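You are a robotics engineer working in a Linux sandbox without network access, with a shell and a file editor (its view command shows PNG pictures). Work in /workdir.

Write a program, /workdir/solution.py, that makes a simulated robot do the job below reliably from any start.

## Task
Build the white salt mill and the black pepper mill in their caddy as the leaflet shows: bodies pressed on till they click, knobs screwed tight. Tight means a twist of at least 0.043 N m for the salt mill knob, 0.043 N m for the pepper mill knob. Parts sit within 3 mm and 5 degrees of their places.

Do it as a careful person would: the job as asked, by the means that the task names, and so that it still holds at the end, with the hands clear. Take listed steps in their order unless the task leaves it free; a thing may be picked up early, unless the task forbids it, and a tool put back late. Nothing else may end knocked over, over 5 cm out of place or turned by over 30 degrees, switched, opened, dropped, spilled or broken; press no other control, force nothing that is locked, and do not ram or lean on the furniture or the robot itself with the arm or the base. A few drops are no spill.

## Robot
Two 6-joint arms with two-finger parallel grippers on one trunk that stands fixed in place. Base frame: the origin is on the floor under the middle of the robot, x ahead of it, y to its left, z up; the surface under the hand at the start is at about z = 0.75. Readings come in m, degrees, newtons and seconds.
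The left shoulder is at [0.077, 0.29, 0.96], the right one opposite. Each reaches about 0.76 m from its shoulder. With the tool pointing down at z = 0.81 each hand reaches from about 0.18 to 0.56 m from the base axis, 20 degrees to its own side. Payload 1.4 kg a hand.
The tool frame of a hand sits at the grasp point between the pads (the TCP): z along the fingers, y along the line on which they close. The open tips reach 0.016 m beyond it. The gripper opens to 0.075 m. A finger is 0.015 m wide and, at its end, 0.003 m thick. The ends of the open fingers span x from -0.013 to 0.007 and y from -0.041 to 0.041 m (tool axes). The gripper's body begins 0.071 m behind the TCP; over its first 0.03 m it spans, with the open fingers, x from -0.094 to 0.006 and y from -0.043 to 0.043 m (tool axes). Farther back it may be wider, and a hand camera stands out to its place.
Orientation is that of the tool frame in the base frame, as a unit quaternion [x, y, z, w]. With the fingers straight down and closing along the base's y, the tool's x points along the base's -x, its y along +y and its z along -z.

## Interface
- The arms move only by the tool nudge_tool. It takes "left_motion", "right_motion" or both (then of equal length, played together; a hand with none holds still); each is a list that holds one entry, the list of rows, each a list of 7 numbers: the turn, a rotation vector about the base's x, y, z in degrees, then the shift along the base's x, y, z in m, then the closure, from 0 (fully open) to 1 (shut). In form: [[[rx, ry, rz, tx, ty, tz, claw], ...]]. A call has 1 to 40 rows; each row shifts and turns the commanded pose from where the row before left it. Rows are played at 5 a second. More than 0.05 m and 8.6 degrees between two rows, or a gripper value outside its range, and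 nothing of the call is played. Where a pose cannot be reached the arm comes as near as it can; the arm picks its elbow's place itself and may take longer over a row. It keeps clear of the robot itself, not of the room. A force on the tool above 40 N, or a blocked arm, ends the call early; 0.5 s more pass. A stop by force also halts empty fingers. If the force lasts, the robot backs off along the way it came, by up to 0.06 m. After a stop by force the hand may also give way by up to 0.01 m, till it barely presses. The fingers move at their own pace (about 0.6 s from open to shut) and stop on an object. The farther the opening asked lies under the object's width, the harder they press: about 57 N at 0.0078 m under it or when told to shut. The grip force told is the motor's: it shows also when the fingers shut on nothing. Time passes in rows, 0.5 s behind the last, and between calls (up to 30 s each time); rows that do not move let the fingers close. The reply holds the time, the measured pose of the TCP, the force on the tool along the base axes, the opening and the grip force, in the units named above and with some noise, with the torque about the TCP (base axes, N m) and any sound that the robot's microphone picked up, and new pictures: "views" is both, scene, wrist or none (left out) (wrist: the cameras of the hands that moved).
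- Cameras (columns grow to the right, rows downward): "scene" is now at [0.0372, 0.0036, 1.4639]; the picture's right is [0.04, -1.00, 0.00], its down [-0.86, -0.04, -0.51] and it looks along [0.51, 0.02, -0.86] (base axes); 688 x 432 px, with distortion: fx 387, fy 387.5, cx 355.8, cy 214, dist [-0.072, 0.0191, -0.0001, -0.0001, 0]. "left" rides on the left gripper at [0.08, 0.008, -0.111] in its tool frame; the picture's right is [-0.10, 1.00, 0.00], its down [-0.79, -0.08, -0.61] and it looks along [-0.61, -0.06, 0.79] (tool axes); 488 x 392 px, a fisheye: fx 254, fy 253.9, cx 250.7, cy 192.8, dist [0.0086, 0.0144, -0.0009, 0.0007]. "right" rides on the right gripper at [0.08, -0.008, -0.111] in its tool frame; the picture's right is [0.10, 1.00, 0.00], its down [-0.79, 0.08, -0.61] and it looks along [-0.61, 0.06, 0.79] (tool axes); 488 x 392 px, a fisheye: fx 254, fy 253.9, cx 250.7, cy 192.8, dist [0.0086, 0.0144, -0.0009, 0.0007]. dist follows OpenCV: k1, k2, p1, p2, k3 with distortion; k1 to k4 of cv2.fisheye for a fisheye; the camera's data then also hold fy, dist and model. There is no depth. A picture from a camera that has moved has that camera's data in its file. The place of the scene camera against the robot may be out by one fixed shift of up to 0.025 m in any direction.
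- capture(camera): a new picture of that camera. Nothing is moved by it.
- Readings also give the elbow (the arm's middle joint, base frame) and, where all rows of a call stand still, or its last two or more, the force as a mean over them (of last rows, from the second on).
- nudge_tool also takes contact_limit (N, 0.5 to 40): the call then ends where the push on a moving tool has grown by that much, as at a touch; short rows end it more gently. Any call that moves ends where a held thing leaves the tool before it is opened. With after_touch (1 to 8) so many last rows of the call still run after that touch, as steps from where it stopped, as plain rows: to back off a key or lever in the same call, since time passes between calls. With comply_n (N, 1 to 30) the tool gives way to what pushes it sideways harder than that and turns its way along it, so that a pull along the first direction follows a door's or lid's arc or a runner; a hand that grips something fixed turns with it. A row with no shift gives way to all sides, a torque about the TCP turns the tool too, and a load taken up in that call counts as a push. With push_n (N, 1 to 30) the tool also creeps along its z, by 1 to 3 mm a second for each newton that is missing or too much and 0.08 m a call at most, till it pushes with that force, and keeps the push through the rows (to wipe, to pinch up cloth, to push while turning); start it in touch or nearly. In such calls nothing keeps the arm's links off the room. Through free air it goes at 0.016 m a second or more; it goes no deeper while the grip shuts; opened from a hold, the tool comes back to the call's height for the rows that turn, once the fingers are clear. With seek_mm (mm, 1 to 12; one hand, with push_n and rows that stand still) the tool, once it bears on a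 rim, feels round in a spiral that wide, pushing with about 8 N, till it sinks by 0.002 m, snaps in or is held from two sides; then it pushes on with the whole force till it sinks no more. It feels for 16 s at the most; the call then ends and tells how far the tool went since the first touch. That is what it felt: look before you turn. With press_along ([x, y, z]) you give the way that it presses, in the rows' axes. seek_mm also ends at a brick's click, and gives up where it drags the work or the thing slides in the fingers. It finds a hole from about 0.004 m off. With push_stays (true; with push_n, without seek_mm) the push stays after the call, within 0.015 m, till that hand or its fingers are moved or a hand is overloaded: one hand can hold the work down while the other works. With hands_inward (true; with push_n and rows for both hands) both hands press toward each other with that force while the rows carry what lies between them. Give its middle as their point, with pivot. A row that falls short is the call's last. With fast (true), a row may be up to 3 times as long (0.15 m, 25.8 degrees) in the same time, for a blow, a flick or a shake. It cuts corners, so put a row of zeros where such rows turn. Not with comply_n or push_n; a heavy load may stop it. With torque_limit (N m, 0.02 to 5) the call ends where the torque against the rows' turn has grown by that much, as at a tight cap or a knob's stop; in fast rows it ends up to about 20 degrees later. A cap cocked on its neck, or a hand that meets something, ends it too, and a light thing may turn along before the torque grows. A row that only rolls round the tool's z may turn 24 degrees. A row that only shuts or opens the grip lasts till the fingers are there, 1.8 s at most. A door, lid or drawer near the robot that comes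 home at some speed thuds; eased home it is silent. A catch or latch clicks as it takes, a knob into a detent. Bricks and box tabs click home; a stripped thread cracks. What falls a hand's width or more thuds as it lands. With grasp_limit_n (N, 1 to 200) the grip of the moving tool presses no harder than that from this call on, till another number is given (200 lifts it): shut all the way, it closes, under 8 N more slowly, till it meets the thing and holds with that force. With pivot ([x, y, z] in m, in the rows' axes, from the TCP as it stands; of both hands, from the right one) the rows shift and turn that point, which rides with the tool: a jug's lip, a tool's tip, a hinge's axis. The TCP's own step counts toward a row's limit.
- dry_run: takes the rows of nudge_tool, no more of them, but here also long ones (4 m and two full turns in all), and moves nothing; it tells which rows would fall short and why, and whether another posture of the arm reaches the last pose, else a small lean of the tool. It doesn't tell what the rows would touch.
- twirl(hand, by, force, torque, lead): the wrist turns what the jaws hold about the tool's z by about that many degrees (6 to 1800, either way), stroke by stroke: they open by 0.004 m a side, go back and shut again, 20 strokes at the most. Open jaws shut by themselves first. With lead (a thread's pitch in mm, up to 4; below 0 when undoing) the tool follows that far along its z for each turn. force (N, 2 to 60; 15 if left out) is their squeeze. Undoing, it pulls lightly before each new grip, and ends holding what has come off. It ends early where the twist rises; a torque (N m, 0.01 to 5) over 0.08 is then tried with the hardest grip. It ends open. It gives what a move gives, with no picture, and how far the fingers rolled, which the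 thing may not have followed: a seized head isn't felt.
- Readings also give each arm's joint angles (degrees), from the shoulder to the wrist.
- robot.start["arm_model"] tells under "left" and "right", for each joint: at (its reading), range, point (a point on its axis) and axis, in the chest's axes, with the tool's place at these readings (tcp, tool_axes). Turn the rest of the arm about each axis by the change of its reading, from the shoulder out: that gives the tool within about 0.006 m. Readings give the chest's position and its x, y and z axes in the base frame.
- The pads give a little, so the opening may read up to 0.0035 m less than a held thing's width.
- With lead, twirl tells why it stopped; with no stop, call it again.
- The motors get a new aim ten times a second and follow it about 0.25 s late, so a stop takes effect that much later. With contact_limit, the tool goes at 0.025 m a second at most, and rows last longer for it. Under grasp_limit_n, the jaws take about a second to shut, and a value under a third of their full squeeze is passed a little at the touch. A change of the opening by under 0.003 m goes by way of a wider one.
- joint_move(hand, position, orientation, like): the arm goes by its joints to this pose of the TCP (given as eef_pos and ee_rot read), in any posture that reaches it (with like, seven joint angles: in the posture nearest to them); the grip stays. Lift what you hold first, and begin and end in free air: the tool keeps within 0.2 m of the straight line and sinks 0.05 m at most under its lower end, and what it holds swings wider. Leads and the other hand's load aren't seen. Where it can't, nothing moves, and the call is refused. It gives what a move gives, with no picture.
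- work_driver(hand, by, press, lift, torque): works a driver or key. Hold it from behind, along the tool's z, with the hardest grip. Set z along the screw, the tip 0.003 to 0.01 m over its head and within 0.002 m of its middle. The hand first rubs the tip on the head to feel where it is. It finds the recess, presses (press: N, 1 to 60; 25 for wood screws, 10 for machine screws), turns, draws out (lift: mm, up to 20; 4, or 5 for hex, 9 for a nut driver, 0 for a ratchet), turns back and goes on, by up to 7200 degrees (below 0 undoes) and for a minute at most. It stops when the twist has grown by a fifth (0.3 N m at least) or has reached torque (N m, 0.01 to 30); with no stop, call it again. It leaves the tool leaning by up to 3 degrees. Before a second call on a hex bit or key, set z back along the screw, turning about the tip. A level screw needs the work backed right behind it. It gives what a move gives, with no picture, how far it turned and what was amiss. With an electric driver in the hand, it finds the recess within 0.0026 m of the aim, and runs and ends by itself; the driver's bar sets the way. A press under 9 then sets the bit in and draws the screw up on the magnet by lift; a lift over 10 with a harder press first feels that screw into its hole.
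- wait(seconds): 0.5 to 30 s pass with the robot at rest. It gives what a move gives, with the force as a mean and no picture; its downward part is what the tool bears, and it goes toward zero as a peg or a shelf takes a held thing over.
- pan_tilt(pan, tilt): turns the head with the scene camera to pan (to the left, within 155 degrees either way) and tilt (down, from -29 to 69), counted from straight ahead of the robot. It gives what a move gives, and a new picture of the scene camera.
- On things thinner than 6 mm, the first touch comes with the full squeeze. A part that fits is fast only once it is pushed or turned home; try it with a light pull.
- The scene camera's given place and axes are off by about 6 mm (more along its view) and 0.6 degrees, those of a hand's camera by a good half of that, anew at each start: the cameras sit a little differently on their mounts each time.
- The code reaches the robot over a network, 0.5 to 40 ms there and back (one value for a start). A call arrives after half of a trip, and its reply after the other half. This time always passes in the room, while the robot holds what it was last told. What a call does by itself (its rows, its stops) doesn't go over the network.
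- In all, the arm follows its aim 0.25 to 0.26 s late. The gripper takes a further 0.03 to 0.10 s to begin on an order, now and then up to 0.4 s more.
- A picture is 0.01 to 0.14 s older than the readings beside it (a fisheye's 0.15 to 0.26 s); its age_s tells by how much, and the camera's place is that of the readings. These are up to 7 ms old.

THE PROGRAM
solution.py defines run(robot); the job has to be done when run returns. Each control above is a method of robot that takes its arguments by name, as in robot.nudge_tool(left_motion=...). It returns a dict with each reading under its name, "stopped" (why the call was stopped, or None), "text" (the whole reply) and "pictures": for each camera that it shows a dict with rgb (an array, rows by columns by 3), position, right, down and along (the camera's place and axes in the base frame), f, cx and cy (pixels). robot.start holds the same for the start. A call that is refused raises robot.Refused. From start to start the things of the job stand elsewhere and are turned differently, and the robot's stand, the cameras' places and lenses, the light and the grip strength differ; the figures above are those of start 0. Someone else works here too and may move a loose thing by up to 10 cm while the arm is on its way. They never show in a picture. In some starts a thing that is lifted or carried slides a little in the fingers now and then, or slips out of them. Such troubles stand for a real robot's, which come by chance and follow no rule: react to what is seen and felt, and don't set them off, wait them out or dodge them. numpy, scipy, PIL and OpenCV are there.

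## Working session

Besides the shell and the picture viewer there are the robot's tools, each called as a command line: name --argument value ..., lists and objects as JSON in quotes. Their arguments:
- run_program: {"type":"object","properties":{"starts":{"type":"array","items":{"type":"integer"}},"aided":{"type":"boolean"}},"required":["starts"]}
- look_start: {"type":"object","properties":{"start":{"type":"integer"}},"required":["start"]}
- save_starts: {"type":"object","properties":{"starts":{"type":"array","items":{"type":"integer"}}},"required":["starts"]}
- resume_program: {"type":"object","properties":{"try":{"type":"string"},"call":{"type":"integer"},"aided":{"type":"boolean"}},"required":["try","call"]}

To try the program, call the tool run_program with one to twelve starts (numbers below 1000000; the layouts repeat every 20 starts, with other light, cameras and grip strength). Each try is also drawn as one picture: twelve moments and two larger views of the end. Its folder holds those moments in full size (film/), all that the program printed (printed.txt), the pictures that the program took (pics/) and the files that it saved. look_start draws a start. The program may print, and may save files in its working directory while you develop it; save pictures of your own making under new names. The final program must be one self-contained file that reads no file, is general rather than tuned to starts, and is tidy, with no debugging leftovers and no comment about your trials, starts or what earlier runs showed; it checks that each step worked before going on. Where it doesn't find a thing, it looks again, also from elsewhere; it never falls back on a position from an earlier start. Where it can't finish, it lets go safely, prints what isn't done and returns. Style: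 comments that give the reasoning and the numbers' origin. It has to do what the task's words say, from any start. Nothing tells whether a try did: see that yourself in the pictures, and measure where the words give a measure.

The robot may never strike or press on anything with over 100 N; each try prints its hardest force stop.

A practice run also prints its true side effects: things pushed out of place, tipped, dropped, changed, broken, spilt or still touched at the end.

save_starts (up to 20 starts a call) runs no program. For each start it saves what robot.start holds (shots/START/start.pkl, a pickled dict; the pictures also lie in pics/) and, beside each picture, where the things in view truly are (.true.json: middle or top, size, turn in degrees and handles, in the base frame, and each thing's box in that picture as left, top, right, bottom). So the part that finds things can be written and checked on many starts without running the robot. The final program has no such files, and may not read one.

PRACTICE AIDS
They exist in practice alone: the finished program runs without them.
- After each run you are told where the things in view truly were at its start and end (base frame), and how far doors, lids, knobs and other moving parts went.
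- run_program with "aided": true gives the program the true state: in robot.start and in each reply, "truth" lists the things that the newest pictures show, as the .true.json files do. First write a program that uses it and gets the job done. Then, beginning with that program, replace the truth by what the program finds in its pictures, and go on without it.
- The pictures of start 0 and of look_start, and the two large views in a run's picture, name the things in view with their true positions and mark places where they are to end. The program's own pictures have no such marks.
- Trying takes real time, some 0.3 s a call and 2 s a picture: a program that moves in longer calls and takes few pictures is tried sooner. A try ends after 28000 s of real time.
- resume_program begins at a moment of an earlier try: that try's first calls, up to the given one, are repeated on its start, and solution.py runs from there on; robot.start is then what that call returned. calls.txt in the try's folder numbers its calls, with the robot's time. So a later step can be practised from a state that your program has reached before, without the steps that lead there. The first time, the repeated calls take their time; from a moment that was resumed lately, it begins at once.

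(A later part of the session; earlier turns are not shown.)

```bash
cd /workdir && cat src/p3_view.py src/p4_arm.py
```

```text
# ---------------------------------------------------------------- what is believed

class Belief:
    """A Kalman filter's state: small corrections to every uncertain quantity, and their covariance."""

    def __init__(self):
        self.x, self.P = np.zeros(0), np.zeros((0, 0))

    def add(self, spread):
        n = len(spread)
        self.x, self.P = np.pad(self.x, (0, n)), np.pad(self.P, (0, n))
        block = slice(len(self.x) - n, len(self.x))
        self.forget(block, spread)
        return block

    def forget(self, block, spread):
        self.x[block] = self.P[block, :] = self.P[:, block] = 0
        self.loosen(block, spread)

    def loosen(self, block, spread):
        self.P[block, block] += np.diag(np.square(spread))

    def confirm(self, A):
        """A measurement A @ state, with unit noise, came out as expected."""
        AP = A @ self.P
        self.P -= AP.T @ np.linalg.solve(AP @ A.T + np.eye(len(A)), AP)

    def fade(self, block, kept, spread):
        self.x[block] *= kept
        self.P[block, :] *= kept
        self.P[:, block] *= kept
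        self.loosen(block, spread * np.sqrt(1 - kept ** 2))


def spread(shift, tilt):
    """Standard deviations of a pose, from mm and degrees (one number or three of each)."""
    return np.r_[np.ones(3) * shift * MM, np.ones(3) * tilt * DEG]


class Frame:
    """An uncertain pose that rides on a parent frame, or on the room where that is None."""

    def __init__(self, belief, parent=None, p=np.zeros(3), R=np.eye(3), doubt=np.zeros(6)):
        self.belief, self.block = belief, belief.add(doubt)
        self.parent, self.p, self.R = parent, np.array(p, float), R

    def attach(self, parent, p, R, doubt):
        self.parent, self.p, self.R = parent, np.array(p, float), R
        self.belief.forget(self.block, doubt)

    def local(self):
        x = self.belief.x[self.block]
        return self.p + x[:3], turn(x[3:]) @ self.R

    def pose(self):
        p, R = self.local()
        if self.parent is None:
            return p, R
        origin, axes = self.parent.pose()
        return origin + axes @ p, axes @ R

    def twists(self):
        """The frame's shift and turn about the room's origin for a unit of each state."""
        if self.parent is None:
            G, axes = np.zeros((6, len(self.belief.x))), np.eye(3)
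        else:
            G, axes = self.parent.twists(), self.parent.pose()[1]
        G[:, self.block] = np.block([[axes, skew(self.pose()[0]) @ axes], [0 * axes, axes]])
        return G


class Thing(Frame):
    def __init__(self, belief, kind, mill=None):
        super().__init__(belief)
        self.kind, self.mill, self.shape = kind, mill, SHAPES.get(kind)
        self.name = f"{mill} {kind}" if mill else kind
        self.found = self.home = False
        # The glossy black parts mirror the table at their edges, and so look this much smaller.
        self.gloss = 0.22 * (mill == "pepper" and kind in ("body", "head", "knob"))

    def attach(self, parent, p, R, doubt):
        super().attach(parent, p, R, doubt)
        self.found = True

    def carriers(self):
        """This thing, and the things that it stands on."""
        return [self, *self.parent.carriers()] if isinstance(self.parent, Thing) else [self]

    def known(self):
        return all(t.found for t in self.carriers())

    def pieces(self, least=0.0):
        return [placed(X, *self.pose()) for X in self.shape.pieces(least)]


# ---------------------------------------------------------------- pictures

class View:
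    """A picture with its lens; the camera's pose is a Frame, so it follows the belief."""

    def __init__(self, picture, camera):
        self.camera, self.fisheye = camera, picture["model"] == "fisheye"
        self.K = np.array([[picture["f"], 0, picture["cx"]], [0, picture["fy"], picture["cy"]], [0, 0, 1.0]])
        self.dist = np.array(picture["dist"], float)
        self.rgb = picture["rgb"]
        self.image = cv2.GaussianBlur(self.rgb.astype(np.float32), (0, 0), 0.6)
        self.height, self.width = self.rgb.shape[:2]
        self.free = np.pad(np.ones((self.height - 8, self.width - 8), np.uint8), 4)
        if self.fisheye:
            v, u = np.ogrid[:self.height, :self.width]
            self.free[np.hypot(u - self.K[0, 2], v - self.K[1, 2]) > 1.06 * self.K[0, 0]] = 0
        self.responses = {}
        self.refresh()

    def refresh(self):
        self.p, self.R = self.camera.pose()

    def project(self, X):
        c, k = (np.reshape(X, (-1, 3)) - self.p) @ self.R, self.dist
        if self.fisheye:
            r = np.hypot(c[:, 0], c[:, 1]) + 1e-12
            angle = np.arctan2(r, c[:, 2])
            scale = angle * np.polyval([*k[::-1], 1], np.minimum(angle, 1.4) ** 2) / r
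            x, y = c[:, 0] * scale, c[:, 1] * scale
        else:
            x, y = c[:, :2].T / np.maximum(c[:, 2], 0.01)
            r2 = np.minimum(x * x + y * y, 2.5)
            scale = np.polyval([k[4], k[1], k[0], 1], r2)
            x, y = (x * scale + 2 * k[2] * x * y + k[3] * (r2 + 2 * x * x),
                    y * scale + 2 * k[3] * x * y + k[2] * (r2 + 2 * y * y))
        return np.c_[self.K[0, 0] * x + self.K[0, 2], self.K[1, 1] * y + self.K[1, 2]]

    def rays(self, uv):
        undistort = cv2.fisheye.undistortPoints if self.fisheye else cv2.undistortPoints
        xy = undistort(np.array(uv, float).reshape(-1, 1, 2), self.K, self.dist).reshape(-1, 2)
        return unit(np.c_[xy, np.ones(len(xy))] @ self.R.T)

    def on_plane(self, uv, z):
        d = self.rays(uv)
        return self.p + d * ((z - self.p[2]) / np.minimum(d[:, 2], -1e-3))[:, None]

    def flow(self, X):
        """Pixels moved for a unit twist of the points: an array points x 2 x 6."""
        uv = self.project(X)
        g = np.stack([self.project(X + step) - uv for step in np.eye(3) * 1e-5], axis=2) * 1e5
        return np.concatenate([g, np.cross(X[:, None], g)], axis=2)

    def at(self, image, uv):
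        u = np.clip(uv[..., 0] + 0.5, 0, self.width - 1).astype(int)
        return image[np.clip(uv[..., 1] + 0.5, 0, self.height - 1).astype(int), u]

    def sample(self, uv):
        uv = uv.astype(np.float32)
        return cv2.remap(self.image, uv[..., 0], uv[..., 1], cv2.INTER_CUBIC, borderMode=cv2.BORDER_REPLICATE)

    def cover(self, X, margin):
        """Mark the outline of the points X, and margin pixels round it, as not to be used."""
        if ((X - self.p) @ self.R[:, 2]).max() > 0:
            hull = cv2.convexHull(np.clip(self.project(X), -4000, 4000).round().astype(np.int32))
            cv2.fillConvexPoly(self.free, hull, 0)
            cv2.polylines(self.free, [hull], True, 0, 2 * margin + 1)

    def response(self, slack):
        """For eight directions, how clearly an edge runs that way within slack pixels."""
        if slack not in self.responses:
            gx, gy = (cv2.Sobel(self.image, -1, k, 1 - k, scale=1 / 8) for k in (1, 0))
            xx, xy, yy = ((a * b).sum(axis=2) for a, b in ((gx, gx), (gx, gy), (gy, gy)))
            disc = cv2.getStructuringElement(cv2.MORPH_ELLIPSE, (2 * slack + 1,) * 2)
            maps, faint = [], 3 + 0.045 * self.image.mean(axis=2)
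            for a in np.arange(8) * np.pi / 8:
                c, s = float(np.cos(a)), float(np.sin(a))
                share = (xx * c * c + 2 * xy * c * s + yy * s * s) / (xx + yy + faint ** 2)
                maps.append(cv2.GaussianBlur(cv2.dilate(share * share * self.free, disc), (0, 0), 0.3 + slack / 2))
            self.responses[slack] = np.stack(maps)
        return self.responses[slack]

    def edge_score(self, uv, normals, slack):
        """The response at outline points; points that can't be seen get a middling value."""
        u = np.clip(uv[..., 0] + 0.5, 0, self.width - 1).astype(np.int32)
        v = np.clip(uv[..., 1] + 0.5, 0, self.height - 1).astype(np.int32)
        way = np.round(np.arctan2(normals[:, 1], normals[:, 0]) * 8 / np.pi).astype(int) % 8
        return np.where(self.free[v, u], self.response(slack)[way, v, u], 0.2)

    def steps(self, uv, normals, reach):
        """Offset along the normals to the most likely colour step, and that step's strength."""
        s = np.arange(-np.ceil(2 * reach) - 3, np.ceil(2 * reach) + 4) / 2
        colours = self.sample(uv[:, None] + s[:, None] * normals[:, None])
        slope = np.linalg.norm(colours[:, 2:] - colours[:, :-2], axis=2)
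        s, middle = s[2:-2], slope[:, 1:-1]
        peak = (middle >= slope[:, :-2]) & (middle > slope[:, 2:])
        merit = peak * np.sqrt(middle) * np.exp(-0.5 * (s / (0.8 * reach)) ** 2)
        i, j = np.arange(len(uv)), merit.argmax(axis=1)
        a, b, c = slope[i, j], slope[i, j + 1], slope[i, j + 2]
        strength = b * peak[i, j] / (4 + 0.08 * colours[i, j + 2].mean(axis=1))
        return s[j] + 0.25 * np.clip((a - c) / np.minimum(a - 2 * b + c, -1e-6), -1, 1), strength


def hidden(X, eye, solids):
    """Which points lie behind one of the solids, given as (shape, place, axes)."""
    out = np.zeros(len(X), bool)
    far = np.linalg.norm(eye - X, axis=1)
    way = (eye - X) / far[:, None]
    for shape, p, R in solids:
        x, e = (X - p) @ R, way @ R
        a = e[:, 0] ** 2 + e[:, 1] ** 2 + 1e-12
        b = (x[:, 0] * e[:, 0] + x[:, 1] * e[:, 1]) / a
        half = np.sqrt(np.maximum(b * b - (x[:, 0] ** 2 + x[:, 1] ** 2 - shape.radius ** 2) / a, 0))
        ends = np.sort(np.c_[-x[:, 2], shape.height - x[:, 2]] / (e[:, 2:] + 1e-9), axis=1)
        first = np.maximum(np.maximum(-b - half, ends[:, 0]), 0.5 * MM)
        last = np.minimum(np.minimum(half - b, ends[:, 1]), far)
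        k = np.nonzero((last > first) & ~out)[0]
        if len(k):
            s = first[k, None] + (last - first)[k, None] * np.linspace(0, 1, 28) ** 1.5
            out[k] = shape.inside(x[k, None] + s[..., None] * e[k, None]).any(axis=1)
    return out


def outline(view, shape, p, R, solids, gap=2.0):
    """The visible edge points of a shape, about gap pixels apart: in its own frame, and their
    outward normals in the picture."""
    rows = shape.edges((view.p - p) @ R)
    X = rows[:, :3] @ R.T + p
    uv = view.project(X)
    k = np.nonzero(view.at(view.free, uv))[0]
    cell = np.floor(uv[k] / gap).astype(int)
    k = k[np.unique(cell[:, 0] * 4096 + cell[:, 1], return_index=True)[1]]
    if len(k):
        k = k[~hidden(X[k], view.p, solids)]
    along, out = (view.project(X[k] + rows[k, i:i + 3] @ R.T * 1e-5) - uv[k] for i in (3, 6))
    normals = unit(along[:, ::-1] * [-1, 1])
    return rows[k, :3], normals * np.where((normals * out).sum(axis=1) < 0, -1, 1)[:, None]


class Trace:
    """One thing's outline in one picture, and what it tells about their relative pose."""

    # What the edges can't tell, in pixels: a shift common to all of them, and a swelling by
    # blur and shadow.
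    SCATTER, COMMON = 0.6, np.array([0.15, 0.15, 0.3])

    def __init__(self, view, thing, solids):
        self.view, self.thing = view, thing
        self.points, self.normals = outline(view, thing.shape, *thing.pose(), solids)
        self.support = 0.0

    def linearise(self):
        p, R = self.thing.pose()
        X = self.points @ R.T + p
        self.uv, self.flow = self.view.project(X), self.view.flow(X)
        self.G = self.thing.twists() - self.view.camera.twists()
        self.J = np.einsum("ni,nij->nj", self.normals, self.flow)

    def doubt(self):
        """How many pixels the outline may lie from where it is expected."""
        C = self.G @ self.thing.belief.P @ self.G.T
        return np.sqrt(np.einsum("nij,jk,nik->n", self.flow, C, self.flow).mean())

    def measure(self, reach):
        self.reach = reach
        self.offsets, strength = self.view.steps(self.uv, self.normals, reach)
        self.offsets += self.thing.gloss
        self.clear = np.minimum(strength, 1) ** 2
        self.swell = 0.0

    def equations(self, change):
        """Rows A, y with A @ (change of the state) = y up to unit noise; stray edges count less."""
        miss = self.offsets - self.J @ (self.G @ change) - self.swell
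        self.support = np.mean(np.sqrt(self.clear) * np.exp(-0.5 * (miss / 0.7) ** 2))
        scatter = self.SCATTER * max(1.0, self.reach / 2)
        weight = np.sqrt(self.clear / (1 + (miss / (0.3 * self.reach)) ** 2) ** 1.5) / scatter
        rows = np.c_[self.normals, np.ones(len(miss)), self.J, self.offsets] * weight[:, None]
        prior = np.pad(np.diag(1 / self.COMMON), ((0, 7), (0, 7)))
        T = np.linalg.qr(np.vstack([rows, prior]), mode="r")
        self.swell = np.linalg.solve(T[:3, :3], T[:3, 9] - T[:3, 3:9] @ (self.G @ change))[2]
        return T[3:9, 3:9] @ self.G, T[3:9, 9]


def search(belief, view, traces, rng, count=2500):
    """Move the state to where the outlines lie best on the picture's edges, by trying many
    draws from its uncertainty and then, ever more finely, round the best of them."""
    G = np.vstack([t.G for t in traces])
    values, vectors = np.linalg.eigh(G @ belief.P @ G.T)
    kept = values > 1e-12
    to_state = belief.P @ G.T @ vectors[:, kept] / np.sqrt(values[kept])
    thin = max(1, sum(len(t.uv) for t in traces) // 250)
    uv, normals = (np.vstack([getattr(t, name)[::thin] for t in traces]) for name in ("uv", "normals"))
    moves = np.vstack([t.flow[::thin].reshape(-1, 6) @ t.G @ to_state for t in traces])
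    _, sizes, modes = np.linalg.svd(moves / np.sqrt(len(uv)), full_matrices=False)
    modes, sizes = modes[sizes > 0.5], sizes[sizes > 0.5]
    moves = (moves @ modes.T).T.astype(np.float32)
    best, stride = np.zeros((1, len(sizes))), np.full(len(sizes), 1.3)
    for slack in (5, 3, 2, 1):
        if slack > 1 and sizes.max(initial=0) < 1.5 * slack:
            continue
        draws = best[rng.integers(len(best), size=count)] + stride * rng.standard_normal((count, len(sizes)))
        draws = np.vstack([best, draws])
        places = uv.astype(np.float32) + (draws.astype(np.float32) @ moves).reshape(len(draws), -1, 2)
        merit = view.edge_score(places, normals, slack).mean(axis=1) - 0.002 * (draws ** 2).sum(axis=1)
        best, stride = draws[np.argsort(-merit)[:12]], np.minimum(0.6 * slack / sizes, 0.5)
        count = 700
    belief.x += to_state @ modes.T @ best[0]
    view.refresh()


def settle(belief, view, traces, prior, reaches):
    """Gauss-Newton steps of the state toward the edges, from the prior state; returns the
    covariance that would follow."""
    for reach in reaches:
        for trace in traces:
            trace.linearise()
            trace.measure(reach)
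        change = np.zeros_like(prior)
        for _ in range(4):
            A, y = (np.concatenate(part) for part in zip(*(t.equations(change) for t in traces)))
            AP = A @ belief.P
            gain = np.linalg.solve(AP @ A.T + np.eye(len(y)), AP).T
            change = prior - belief.x + gain @ (y + A @ (belief.x - prior))
        belief.x += change
        view.refresh()
    P = belief.P - gain @ AP
    return (P + P.T) / 2


# ---------------------------------------------------------------- an arm

class Arm:
    """One arm: where its tool truly is, given the readings, and how to bring it somewhere.

    The readings come from the motors. The true pose differs by an offset of each joint, a sag
    in proportion to its load, its play, and the seat of the arm's base; all are states of the
    belief, learnt from the hand's pictures. "drift" takes up the rest near the present posture.
    """

    # As the readings show: how far each joint trails its aim by friction (the shoulder the more,
    # the more it bears), how far it hangs, how exactly it comes to rest (it slips in jumps),
    # and its stiffness in N m a radian.
    FRICTION = np.array([0.2, 0.35, 0.4, 0.56, 0.42, 0.4]) * DEG
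    BY_LOAD, HANG = np.array([0, 0.07, 0, 0, 0, 0]) * DEG, np.array([0, 0.15, 0, 0.1, 0.05, 0]) * DEG
    SCATTER = np.array([0.1, 0.17, 0.25, 0.17, 0.13, 0.13]) * DEG
    STIFFNESS = np.array([80, 80, 80, 10, 10, 10])
    DRIFT = np.array([0.07, 0.08, 0.1, 0.12, 0.12, 0.12]) * DEG

    def __init__(self, belief, name, reply):
        self.belief, self.name, self.side = belief, name, SIDE[name]
        self.base = Frame(belief, None, shoulder(self.side), np.eye(3), spread(10, np.array([0.3, 1.0, 0.2])))
        self.offset = belief.add(np.full(6, 2.0 * DEG))
        self.sag = belief.add(np.array([0, 0.2, 0.2, 0.8, 0.8, 0.3]) * DEG)
        self.play = belief.add(np.array([0.25, 0.05, 0.05, 0.1, 0.15, 0.15]) * DEG)
        self.drift = belief.add(self.DRIFT)
        # The camera's given place, and the given doubt of it.
        self.camera = Frame(belief, self, [0.0804, 0.008 * self.side, -0.1113],
                            rz((90 + 5.6 * self.side) * DEG) @ rx(-37.74 * DEG), spread(3, 0.3))
        self.fingers = Thing(belief, "fingers")
        self.fingers.attach(self, np.zeros(3), np.eye(3), np.zeros(6))
        self.q, self.flank, self.closure, self.held = None, np.zeros(6), 0.0, None
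        self.resting = self.steadying = False
        self.trail, self.run, self.meant = np.zeros((2, 6)), np.zeros(6), np.zeros(6)
        self.read(reply)
        self.aim = self.read_pose

    def read(self, reply):
        """Take the readings: the joint angles are given to 0.1 degrees, the TCP more finely."""
        angles = np.array(reply[self.name + "_joint angles"])[[0, 1, 3, 4, 5, 6]]
        q = (angles - [0, 0, 90, 90, 90, 0]) * [-self.side, 1, 1, 1, self.side, self.side] * DEG
        self.read_pose = (np.array(reply[self.name + "_eef_pos"]),
                          Rotation.from_quat(reply[self.name + "_ee_rot"]).as_matrix())
        p, R, points, axes = forward(self.side, q)
        weights = 0.06 * DEG / spread(0.1, 0.05)
        J = np.c_[np.cross(axes, p - points), axes].T * weights[:, None]
        miss = np.r_[self.read_pose[0] - p, turn_vector(self.read_pose[1] @ R.T)] * weights
        q += np.linalg.solve(J.T @ J + np.eye(6), J.T @ miss)
        if self.q is not None:
            moved = q - self.q
            self.flank = np.clip(self.flank + moved / (0.3 * DEG) * (np.abs(moved) > 0.08 * DEG), -1, 1)
            self.belief.fade(self.drift, np.exp(-np.linalg.norm(moved) / 0.35 - 0.01), self.DRIFT)
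        self.q, self.loads = q, weight_torques(*forward(self.side, q))
        self.opening = reply[self.name + "_grip_width"]
        self.force = np.array(reply.get(self.name + "_mean force", reply[self.name + "_force"]))
        self.moment = np.array(reply[self.name + "_moment"])

    def bent(self, loads, flank):
        x = self.belief.x
        return x[self.offset] + x[self.sag] * loads + x[self.play] * flank + x[self.drift]

    def posture(self):
        return self.q + self.bent(self.loads, self.flank)

    def chain(self, posture=None):
        p, R, points, axes = forward(self.side, self.posture() if posture is None else posture)
        origin, seat = self.base.pose()
        root = shoulder(self.side)
        return origin + seat @ (p - root), seat @ R, origin + (points - root) @ seat.T, axes @ seat.T

    def pose(self):
        return self.chain()[:2]

    def twists(self):
        _, _, points, axes = self.chain()
        J, G = np.c_[np.cross(points, axes), axes].T, self.base.twists()
        G[:, self.offset] = G[:, self.drift] = J
        G[:, self.sag], G[:, self.play] = J * self.loads, J * self.flank
        return G

    def grip(self):
        """The held part's pose in the tool frame, leaving out its turn about its own axis."""
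        place, axes = self.held.local()
        return place, (turn_onto(DOWN @ axes[:, 2], UP) @ DOWN).T

    def posture_for(self, p, R):
        """The true joint angles for a true pose, or for arrays of poses."""
        origin, seat = self.base.pose()
        return inverse(self.side, (p - origin) @ seat + shoulder(self.side), seat.T @ R)

    def leeway(self, posture):
        """Both the true joints and their readings must keep off the stops."""
        return np.minimum(leeway(posture), leeway(posture - self.bent(self.loads, self.flank)))

    def reading_for(self, posture):
        loads = weight_torques(*forward(self.side, posture))
        q = posture - self.bent(loads, self.flank)
        # A joint that turns back first crosses its play.
        return posture - self.bent(loads, np.clip(self.flank + (q - self.q) / (0.6 * DEG), -1, 1))

    def line(self, p, R, step=0.02):
        """Postures along the straight way from here to a pose, as far as the arm reaches."""
        p0, R0 = self.pose()
        swing = turn_vector(R @ R0.T)
        n = int(max(np.linalg.norm(p - p0) / step, np.linalg.norm(swing) / (6 * DEG))) + 1
        # The last steps are shorter, so that the arm doesn't overshoot.
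        shares = np.r_[1:n, n - 0.4, n - 0.13, n] / n if step > 0.006 else np.r_[1:n + 1] / n
        path = np.array([self.posture_for(p0 + (p - p0) * k, turn(swing * k) @ R0) for k in shares])
        return path[np.cumsum(self.leeway(path) < min(-3 * DEG, self.leeway(self.posture()))) == 0]

    def arc(self, point):
        """How a point of the tool frame moves for a radian of the shoulder."""
        origin, axes, points, hinges = self.chain()
        return np.cross(hinges[1], origin + axes @ point - points[1])

    def trimmed(self, p, R, point, weights):
        """The posture nearest to a pose that a small move can be trusted to reach, or None if
        staying is as good. Each joint that moves adds its scatter, so few are moved. The miss
        (shift and turn) is taken at a point of the tool frame and multiplied by weights."""
        origin, axes, points, hinges = self.chain()
        J = weights @ np.c_[np.cross(hinges, origin + axes @ point - points), hinges].T
        miss = weights @ np.r_[p - origin + (R - axes) @ point, turn_vector(R @ axes.T)]
        best, least = None, miss @ miss
        for moved in list(product((0, 1), repeat=6))[1:]:
            step = np.linalg.solve((J * moved).T @ (J * moved) + np.eye(6) / (8 * DEG) ** 2, (J * moved).T @ miss)
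            cost = np.sum((J @ step - miss) ** 2) + np.sum((J * moved * self.SCATTER) ** 2)
            if cost < least and self.leeway(self.posture() + step) > -3 * DEG:
                best, least = self.posture() + step, cost
        return best

    def friction(self):
        return self.FRICTION + self.BY_LOAD * np.abs(self.loads)

    def rows(self, path, push=0.0, point=np.zeros(3)):
        """Rows for nudge_tool through postures. Each moving joint is aimed beyond its waypoint
        by its friction; a joint that has nowhere to go is aimed where it stands. For a downward
        push (N, one value or one for each posture) at a point of the tool frame, each joint is
        aimed farther by what it yields, so that the soft wrist doesn't turn it sideways."""
        rows, last, run = [], self.q, np.zeros(6)
        for posture, force in zip(path, np.broadcast_to(push, len(path))):
            q = self.reading_for(posture)
            moving = np.abs(q - last) > 0.07 * DEG
            step = moving * (q - last)
            run, last = step + run * (run * step >= 0), last + step
            p, R, points, axes = forward(self.side, q)
            friction = self.FRICTION + self.BY_LOAD * np.abs(weight_torques(p, R, points, axes))
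            give = -force * np.cross(axes, p + R @ point - points)[:, 2] / self.STIFFNESS
            trail = self.trail[(run > 0).astype(int), range(6)]
            way = np.where(run != 0, np.sign(run), np.clip(give / (0.3 * DEG), -1, 1))
            rows += self.aim_at(q + way * (friction + trail) - self.HANG + give)
            self.run, self.meant = run, q
        return rows

    def learn_trail(self):
        """After a move through free air: note how far the joints that ran stopped short."""
        k = np.nonzero(np.abs(self.run) > 1.5 * DEG)[0]
        short = np.sign(self.run) * np.clip(self.meant - self.q, -0.6 * DEG, 0.6 * DEG)
        self.trail[(self.run[k] > 0).astype(int), k] += 0.4 * short[k]
        self.trail = np.clip(self.trail, -0.6 * self.FRICTION, 1.2 * self.FRICTION)

    def aim_at(self, q):
        """Rows that bring the aim to these joint angles. The robot takes shifts to 0.1 mm, so
        they are rounded here, or the aim would wander unnoticed."""
        start, goal = inverse(self.side, *self.aim), np.clip(q, LOWEST + 0.3 * DEG, HIGHEST - 0.3 * DEG)
        start = self.q if np.isnan(start).any() else start
        for n in range(1 + int(np.abs(goal - start).max() / (12 * DEG)), 200):
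            steps, (p, R) = [], self.aim
            for k in range(1, n + 1):
                place, axes = forward(self.side, start + (goal - start) * k / n)[:2]
                steps.append(np.r_[(turn_vector(axes @ R.T) / DEG).round(2), (place - p).round(4)])
                p, R = p + steps[-1][3:], turn(steps[-1][:3] * DEG) @ R
            if (np.linalg.norm(np.reshape(steps, (-1, 2, 3)), axis=2) < [8.4, 0.048]).all():
                break
        self.aim = p, R
        return [[*map(float, step), self.closure] for step in steps]

    def lag(self):
        """How far the joints are from their aim, beyond what friction explains."""
        return np.nan_to_num(np.max(np.abs(inverse(self.side, *self.aim) - self.q) - self.friction()))

    def open_to(self, width):
        self.closure = float(np.clip(1 - width / 0.075, 0, 1))

    def ease(self):
        """Rows that take the strain off the joints, so that they neither creep nor spring."""
        return self.rows([self.posture()])

    def still(self, count):
        return [[0.0] * 6 + [self.closure]] * count

    def pieces(self, posture=None, opening=None):
        """The whole arm as convex sets of points in the room; its links are about 0.09 m thick."""
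        p, R, points, _ = self.chain(posture)
        middles = np.vstack([np.linspace(a, b, 4, endpoint=False) for a, b in zip(points[1:4], points[2:5])] + [points[4]])
        balls = middles[:, None] + 0.047 * BALL
        return [placed(X, p, R) for X in hand_pieces(opening or self.opening)] + [np.vstack(pair) for pair in zip(balls, balls[1:])]

    def berth(self, margin, posture=None):
        """The room that the other hand has to leave this one: the margin round all but the
        fingertips, as the shape of the gripper's body is only roughly given."""
        tcp = self.chain(posture)[0]
        return [(X[:, None] + BALL * margin * ramp(np.linalg.norm(X - tcp, axis=1).min(), 0.03, 0.07)).reshape(-1, 3)
                for X in self.pieces(posture, 0.05)]

    def mask(self, view):
        """Leave the hand's own fingers, carriage and body out of its picture."""
        p, R = self.pose()
        for side in (-1, 1):
            corners = np.vstack([FINGER, FINGER_ROOT])
            view.cover(finger_points(corners, self.opening, side) @ R.T + p, 3)
        for y0, y1, x, z in ((-0.07, 0.07, 0.007, -0.069), (-0.04, 0.023, 0.009, -0.064)):
            ys = np.linspace(y0, y1, 9) if x < 0.01 else (np.linspace(y0, y1, 9) + self.opening / 2) * self.side
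            view.cover(np.array([(x, y, depth) for y in ys for depth in (z, -0.16)]) @ R.T + p, 3)
```

```bash
cd /workdir && cat src/p5_find.py
```

```text
# ---------------------------------------------------------------- finding things

# Maps of the table have cells of 2 mm, and reach farther than the hands do.
CELL, CORNER, CELLS = 2 * MM, np.array([0.0, -0.8]), (480, 800)
GRID = np.dstack([CORNER + CELL * np.dstack(np.indices(CELLS)), np.full(CELLS, TABLE)])


def cell(X):
    return np.clip((X[..., :2] - CORNER) / CELL + 0.5, 0, np.subtract(CELLS, 1)).astype(np.int32)


def disc(radius):
    return cv2.getStructuringElement(cv2.MORPH_ELLIPSE, (2 * radius + 1,) * 2)


def ramp(value, low, high):
    return np.clip((value - low) / (high - low), 0, 1)


def fill(image, cells, value):
    hull = cv2.convexHull(np.ascontiguousarray(cells[:, ::-1] * 8, np.float32)).round().astype(np.int32)
    return cv2.fillConvexPoly(image, hull, value, shift=3)


class Chart:
    """A picture laid flat on the table, and how clearly each cell shows something other than
    wood. Colours count against the wood nearby, so light, shade and cast don't matter."""

    def __init__(self, view):
        self.view, self.eye = view, view.p
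        uv = view.project(GRID).reshape(*CELLS, 2)
        steep = np.linalg.norm(GRID - view.p, axis=2) < 2.2 * (view.p[2] - TABLE)
        self.seen = (view.at(view.free, uv) > 0) & steep
        red, green, blue = np.log(np.maximum(view.sample(uv), 0) + 6).transpose(2, 0, 1)
        colour = np.dstack([red - blue, green - 0.6 * red - 0.4 * blue, (red + green + blue) / 3])
        # Wood is the only warm colour that covers much of the table.
        usual = np.median(colour[self.seen & (colour[..., 0] > 0.3)], axis=0) if self.seen.any() else np.zeros(3)
        wood = self.seen & (np.abs(colour - usual) < [0.25, 0.1, 0.7]).all(axis=2)
        for _ in range(2):
            weight = np.float32(wood)[..., None]
            sums = cv2.GaussianBlur(cv2.resize(np.dstack([colour * weight, weight]), None, fx=0.25, fy=0.25,
                                               interpolation=cv2.INTER_AREA), (0, 0), 4)
            warmth, tint, light = (colour - cv2.resize((sums[..., :3] + 0.003 * usual) / (sums[..., 3:] + 0.003),
                                                       CELLS[::-1])).transpose(2, 0, 1)
            # The kit is white, grey, steel and black; what is green or orange isn't of it.
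            foreign = np.maximum(ramp(tint, 0.1, 0.25), ramp(warmth, 0.25, 0.5)) * ramp(light, -0.9, -0.6)
            self.odd = np.max([ramp(-warmth, 0.08, 0.33), ramp(-light, 0.3, 0.6), foreign], axis=0)
            wood = self.seen & (cv2.dilate(self.odd, disc(2)) < 0.2)
        self.light, self.explained = light, np.zeros(CELLS, np.uint8)
        # Nothing of the kit is 0.12 m both ways; the robot's base shows before the table's edge.
        vast = cv2.morphologyEx(np.uint8(~self.seen | (self.odd > 0.4)), cv2.MORPH_OPEN, np.ones((61, 61), np.uint8))
        self.blind = (vast > 0) | ~self.seen | (GRID[..., 0] < 0.22) | (cv2.dilate(foreign, disc(2)) > 0.6)

    def shadow(self, X):
        """Where points show in the chart, in cells."""
        reach = (self.eye[2] - TABLE) / np.maximum(self.eye[2] - X[..., 2:], 0.02)
        return (self.eye[:2] + (X[..., :2] - self.eye[:2]) * reach - CORNER) / CELL

    def explain(self, thing):
        for X in thing.pieces(0.005):
            fill(self.explained, self.shadow(X), 1)

    def evidence(self):
        """1 for what may be a part, 0 for wood, and a half where the picture can't tell."""
        blind = self.blind | (cv2.dilate(self.explained, disc(2)) > 0)
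        return np.pad(np.where(blind, 0.5, self.odd), 200, constant_values=0.5).astype(np.float32)

    def filled(self, thing):
        """How much of a thing's outline shows something."""
        inner = np.zeros(CELLS, np.uint8)
        for X in thing.pieces():
            fill(inner, self.shadow(X), 1)
        return self.evidence()[200:-200, 200:-200][inner > 0].mean() if inner.any() else 0.5

    def match(self, evidence, shape, p, R, reach):
        """Shift a shape by up to reach cells to where it covers the most evidence and has the
        least just round it. Returns the difference of the two, and the place."""
        spots = [self.shadow(placed(X, p, R)) for X in shape.pieces()]
        low = np.floor(np.vstack(spots).min(axis=0)).astype(int) - 5
        high = np.ceil(np.vstack(spots).max(axis=0)).astype(int) + 6
        if (low < reach - 200).any() or (high > np.add(CELLS, 200 - reach)).any():
            return 0.0, p
        inner = np.zeros(high - low, np.uint8)
        for spot in spots:
            fill(inner, spot - low, 1)
        outer = cv2.dilate(inner, disc(4)) - cv2.dilate(inner, disc(1))
        window = evidence[tuple(slice(a + 200 - reach, b + 200 + reach) for a, b in zip(low, high))]
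        scores = cv2.matchTemplate(window, np.float32(inner / inner.sum() - outer / outer.sum()), cv2.TM_CCORR)
        shift = np.subtract(np.unravel_index(scores.argmax(), scores.shape), reach)
        return scores.max(), p + np.r_[shift * CELL * (1 - shape.height / 2 / (self.eye[2] - TABLE)), 0]

    def sharpen(self, shape, p, R):
        """Move a shape a little to where its rims lie best on the picture's edges. Returns how
        well they do, and the pose."""
        points, normals = outline(self.view, shape, p, R, [(shape, p, R)], 1.0)
        if len(points) < 5:
            return 0.0, p, R
        places = p + np.array([(x, y, 0) for x in range(-3, 4) for y in range(-3, 4)]) * MM
        turns = [rz(a * DEG) @ R for a in range(-3, 4)] if isinstance(shape, Slab) else [R]
        uv = self.view.project(np.array([placed(points, places, axes) for axes in turns])).reshape(-1, len(points), 2)
        merits = self.view.edge_score(uv, normals, 0).mean(axis=1)
        return merits.max(), places[merits.argmax() % len(places)], turns[merits.argmax() // len(places)]

    def lightness(self, X):
        cells = cell(self.shadow(X) * CELL + CORNER)
        return self.light[cells[..., 0], cells[..., 1]]

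    def sightings(self, shape, least):
        """Poses on the table at which the shape stands out by least or more: (score, p, R)."""
        evidence, found = self.evidence(), []
        shown = (evidence * (evidence != 0.5))[200:-200, 200:-200]
        girth = min(shape.half) if isinstance(shape, Slab) else shape.radius
        if girth < 0.012:
            # A small part is a spot of its own, not much larger than itself, and not the end of something.
            _, spots, sizes, _ = cv2.connectedComponentsWithStats(cv2.dilate(np.uint8(shown > 0.25), disc(1)))
            shown = shown * (sizes[spots, 4] * CELL ** 2 < (4.6 * girth) ** 2 + 0.0003)
        mass = cv2.blur(shown, (int(1.4 * girth / CELL),) * 2)
        turns = [rz(a * DEG) for a in range(0, 180, 6)] if isinstance(shape, Slab) else [np.eye(3)]
        # A shape's outline changes slowly with its place, so one serves for a tile of 25 cells.
        for tile in np.unique(np.argwhere(mass > least) // 25, axis=0):
            p = np.r_[CORNER + (tile * 25 + 12) * CELL, TABLE]
            p[:2] += (self.eye - p)[:2] * shape.height / 2 / (self.eye[2] - TABLE)
            score, p, R = max(((*self.match(evidence, shape, p, R, 13), R) for R in turns), key=lambda m: m[0])
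            if score > 0.7 * least:
                found.append(max(((*self.match(evidence, shape, p, spin @ R, 5), spin @ R)
                                  for spin in turns[:2] + turns[-1:]), key=lambda m: m[0]))
        found.sort(key=lambda m: -m[0])
        return [(score, p, R) for k, (score, p, R) in enumerate(found)
                if score > least and mass[tuple(cell(self.shadow(p + UP * shape.height / 2) * CELL + CORNER))] > 0.2
                and all(np.linalg.norm(p - other[1]) > girth for other in found[:k])]
```

```bash
cd /workdir && cat src/p6_world.py
```

```text
# ---------------------------------------------------------------- the robot and what it knows

MILLS = ("salt", "pepper")
SOCKETS = np.array([(-30, 0, 2), (30, 0, 2)]) * MM
# What tells the slabs' two ends apart: the caddy's white lettering, and the salt shaft's white cone.
MARKS = {"caddy": box(-65, 65, -37, -28, 18, 18, 3), "holder": box(-34, -26, -4, 4, 14, 20, 3)}
# How light things are, as the logarithm of their ratio to the wood.
TONES = {"salt": (-0.1, 2), "pepper": (-4, -0.15), "spring": (-0.6, 0.2), "salt knob": (0.1, 2), "pepper knob": (-4, -0.6),
         "caddy": (-0.9, 0.6), "holder": (-0.75, 0.15)}
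# Things that are looked for together, as they look alike, and how clearly they must stand out.
LOOKALIKES = {("caddy",): 0.55, ("holder",): 0.65, ("body",): 0.6, ("foot", "head"): 0.68, ("ring",): 0.68,
              ("knob",): 0.65, ("spring",): 0.5}


class Setback(Exception):
    """A step didn't work out as planned; the job goes on from what is then seen."""


# A picture or a posture that the geometry can't digest is a setback like any other.
TROUBLES = (Setback, ArithmeticError, LookupError, ValueError, cv2.error)


class World:
    """The robot's calls, and the belief about arms, cameras and things that follows from them."""

    def __init__(self, robot):
        self.robot, self.reply, self.heard, self.adrift = robot, robot.start, "", False
        self.rng = np.random.default_rng(0)
        self.belief = Belief()
        self.arms = [Arm(self.belief, name, robot.start) for name in SIDE]
        self.head = Frame(self.belief)
        self.caddy, self.holder = Thing(self.belief, "caddy"), Thing(self.belief, "holder")
        self.parts = [Thing(self.belief, kind, mill) for kind in PARTS for mill in MILLS]
        self.things = [self.caddy, self.holder, *self.parts]
        for mill, socket in zip(MILLS, SOCKETS):
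            self.part(mill, "shaft").attach(self.holder, socket, np.eye(3), spread(0.6, np.array([0.4, 0.4, 0])))
        # Of all else on the table, in cells of 8 mm: how high it can be, and where something was seen.
        self.ceiling, self.suspect = np.full(GRID[::4, ::4].shape[:2], 0.5), False
        self.clutter = np.zeros(CELLS, np.float32)

    def part(self, mill, kind):
        return next(t for t in self.parts if (t.mill, t.kind) == (mill, kind))

    def other(self, arm):
        return self.arms[arm is self.arms[0]]

    def known(self):
        return [t for t in self.things if t.known()]

    # ------------------------------------------------ calls

    def call(self, tool, **arguments):
        try:
            self.reply = getattr(self.robot, tool)(**arguments)
        except self.robot.Refused as refusal:
            self.lose_aim(refusal)
        for arm in self.arms:
            arm.read(self.reply)
        self.heard += " ".join(line for line in self.reply["text"].split("\n") if line.startswith("heard"))
        return self.reply

    def lose_aim(self, why):
        """After a stop the robot's aim is only known to lie near the readings."""
        for arm in self.arms:
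            arm.aim = arm.read_pose
        self.adrift = True
        raise Setback(why)

    def play(self, arm, rows, views="none", **options):
        for first in range(0, len(rows), 40):
            reply = self.call("nudge_tool", **{arm.name + "_motion": [rows[first:first + 40]]},
                              views=views if first + 40 >= len(rows) else "none", **options)
            why = reply["stopped"] or "out of reach" in reply["text"] and "a pose was out of reach"
            thing = arm.held
            if thing and ("left the tool" in str(why) or arm.opening < 0.4 * PARTS[thing.kind].width):
                thing.found, arm.held, why = False, None, f"the {thing.name} slipped out of the fingers"
            if why:
                self.lose_aim(why)

    # ------------------------------------------------ following things by their edges

    def take_in(self, view, things, solid=True):
        """Fit the things' outlines to a picture and learn from those that fit; returns how well
        each thing in view fits, from 0 to 1."""
        def traced():
            solids = [(t.shape, *t.pose()) for t in things if solid]
            traces = [t for t in (Trace(view, thing, solids) for thing in things) if len(t.points) >= 10]
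            for trace in traces:
                trace.linearise()
            return traces

        prior, traces = self.belief.x.copy(), traced()
        doubt = np.array([t.doubt() for t in traces])
        if (doubt > 2).any():
            search(self.belief, view, traces, self.rng)
        for reaches in ((4, 2.5), (2, 1.5)):
            traces = traced()
            if traces:
                P = settle(self.belief, view, traces, prior, reaches)
        good = [t for t in traces if t.support > 0.3]
        # After a wide search a middling fit may be chance.
        if not good or np.median(doubt) > 6 and np.mean([t.support for t in traces]) < 0.45:
            self.belief.x = prior
        else:
            self.belief.P = P if len(good) == len(traces) else settle(self.belief, view, good, prior, (1.5,))
        view.refresh()
        return {t.thing: t.support for t in traces}

    def follow_slide(self, view, thing):
        """A held part may slide along its axis and swivel between the pads. Where its outline fits
        badly, the likeliest such moves are tried, and one is believed if it fits clearly better."""
        def fit_at(*pose):
            kept = thing.p, thing.R, self.belief.x.copy(), self.belief.P.copy()
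            if pose:
                thing.attach(thing.parent, *pose, doubt)
            fit = self.take_in(view, [thing]).get(thing, 1)
            thing.p, thing.R, self.belief.x, self.belief.P = kept
            view.refresh()
            return fit

        (p, R), doubt, least = thing.local(), spread(np.array([1, 0.3, 1]), np.array([0.4, 1, 0.3])), fit_at() + 0.13
        if least > 0.8:
            return
        poses = [(PAD + ry(swivel * DEG) @ (p + slide * MM * R[:, 2] - PAD), ry(swivel * DEG) @ R)
                 for slide in range(-16, 8) for swivel in range(-6, 7)]
        points, normals = outline(view, thing.shape, *thing.pose(), [(thing.shape, *thing.pose())])
        uv = view.project(placed(placed(points, *map(np.array, zip(*poses))), *thing.parent.pose()))
        merits = view.edge_score(uv.reshape(len(poses), -1, 2), normals, 1).mean(axis=1)
        fit, pose = max(((fit_at(*pose), pose) for pose in [(p, R), *(poses[k] for k in np.argsort(-merits)[:4])]),
                        key=lambda pair: pair[0])
        if fit > least:
            thing.attach(thing.parent, *pose, doubt)

    def see(self, arm):
        """Learn from the hand's picture in the last reply."""
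        self.view = view = View(self.reply["pictures"][arm.name], arm.camera)
        if arm.opening > 0.06 and not arm.held:
            arm.fingers.shape = Fingers(arm.opening)
            self.take_in(view, [arm.fingers], solid=False)
            view.responses.clear()
        arm.mask(view)
        for X in self.other(arm).pieces():
            view.cover(X, 1)
        # A spring's coils have edges everywhere, so its outline would fit at any height.
        if arm.held and arm.held.kind != "spring":
            self.follow_slide(view, arm.held)
        self.fits = self.take_in(view, self.known())
        for foot in self.parts[:2]:
            if foot.parent is self.caddy:
                # The well leaves the foot 1.6 mm each way.
                off = self.belief.x[foot.block][:2]
                off *= 1.8 * MM / max(np.linalg.norm(off), 1.8 * MM)
        return self.fits

    # ------------------------------------------------ finding things by their colour

    def pin(self, view, thing, p, R):
        """Set a thing on the table where it shows in a picture. That ties it to the camera, to
        about a pixel, and so it shares the doubt of the camera's place."""
        slab = isinstance(thing.shape, Slab)
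        thing.attach(None, p, R, spread(np.array([200, 200, 0]), np.array([0, 0, 90 * slab])))
        X = placed(thing.shape.cloud[::4] if slab else UP[None] * thing.shape.height / 2, p, R)
        self.belief.confirm(view.flow(X).reshape(-1, 6) @ (thing.twists() - view.camera.twists()) / 0.8)

    def discover(self, chart):
        """Look for all that is missing, large things first, as they hide and resemble the most."""
        for thing in self.known():
            chart.explain(thing)
        for kinds, least in LOOKALIKES.items():
            while offers := [offer for kind in kinds for offer in self.offers(chart, kind, least)]:
                _, thing, p, R = max(offers, key=lambda offer: offer[0])
                self.pin(chart.view, thing, p, R)
                for t in self.known():
                    if thing in t.carriers():
                        chart.explain(t)
        self.carve(chart)

    def offers(self, chart, kind, least):
        """The sightings that suit a missing thing of a kind: merit, thing and pose."""
        missing, shape = [t for t in self.things if t.kind == kind and not t.found], SHAPES[kind]
        for score, p, R in chart.sightings(shape, least) if missing else ():
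            edges, p, R = chart.sharpen(shape, p, R)
            tone = np.median(chart.lightness(placed(shape.cloud * [0.8, 0.8, 1], p, R)))
            for thing in missing:
                if kind in MARKS:
                    # Parts may hide the marks later on, but then the former turn is known.
                    ways, former = (R, rz(np.pi) @ R), thing.pose()
                    R = max(ways, key=lambda R: R[:, 0] @ former[1][:, 0] if former[0].any()
                            else chart.lightness(placed(MARKS[kind], p, R)).mean())
                darkest, lightest = TONES.get(kind) or TONES.get(thing.name) or TONES[thing.mill]
                if darkest < tone < lightest:
                    # A foot's many fine rims show less clearly than a head's few.
                    yield score + edges + 0.17 * (kind == "foot"), thing, p, R

    def audit(self, chart, things):
        """Check that things still stand where they are thought to, and look for the missing."""
        for thing in things:
            chart.explained[:] = 0
            for t in self.known():
                if thing not in t.carriers():
                    chart.explain(t)
            p, R = thing.pose()
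            score, place = chart.match(chart.evidence(), thing.shape, p, R, 12)
            thing.found = chart.filled(thing) > 0.35 and (score < 0.5 or np.linalg.norm(place - p) < 0.007)
        chart.explained[:] = 0
        self.discover(chart)

    def carve(self, chart):
        """Bound the height of all that isn't of the kit: nothing stands where wood shows through."""
        kit = cv2.dilate(chart.explained, disc(4)) > 0
        strange = cv2.morphologyEx(np.uint8(chart.seen & (chart.odd > 0.3) & ~kit), cv2.MORPH_OPEN, disc(2))
        # Closing fills what shows through a clear thing.
        strange = cv2.dilate(cv2.morphologyEx(strange, cv2.MORPH_CLOSE, disc(12)), disc(2)) > 0
        clear = np.pad(chart.seen[1:-1, 1:-1] & ~strange[1:-1, 1:-1], 1)
        for height in np.r_[0:0.1:0.01, 0.1:0.25:0.02]:
            cells = cell(chart.shadow(GRID[::4, ::4] + UP * height) * CELL + CORNER)
            self.ceiling[clear[cells[..., 0], cells[..., 1]] & (self.ceiling > height)] = height
        # The robot's own base shows before the table's edge.
        self.suspect = self.suspect | (strange & (GRID[..., 0] > 0.24))[::4, ::4]
        tops = np.where(self.suspect & (self.ceiling > 0), TABLE + self.ceiling + 0.005, 0)
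        self.clutter = np.roll(np.kron(tops, np.ones((4, 4))), (-2, -2), (0, 1)).astype(np.float32)

    def overview(self):
        """Check and find things with the head's camera; both hands must be at rest."""
        picture = self.call("pan_tilt", pan=0, tilt=52)["pictures"]["scene"]
        first = not self.head.p.any()
        if first:
            axes = np.array([picture[axis] for axis in ("right", "down", "along")]).T
            self.head.attach(None, picture["position"], Rotation.from_matrix(axes).as_matrix(), spread(13, 0.5))
        view = View(picture, self.head)
        for arm in self.arms:
            for X in arm.pieces():
                view.cover(X, 15 if first else 4)
        self.audit(Chart(view), [t for t in self.known() if t.parent is None])
```

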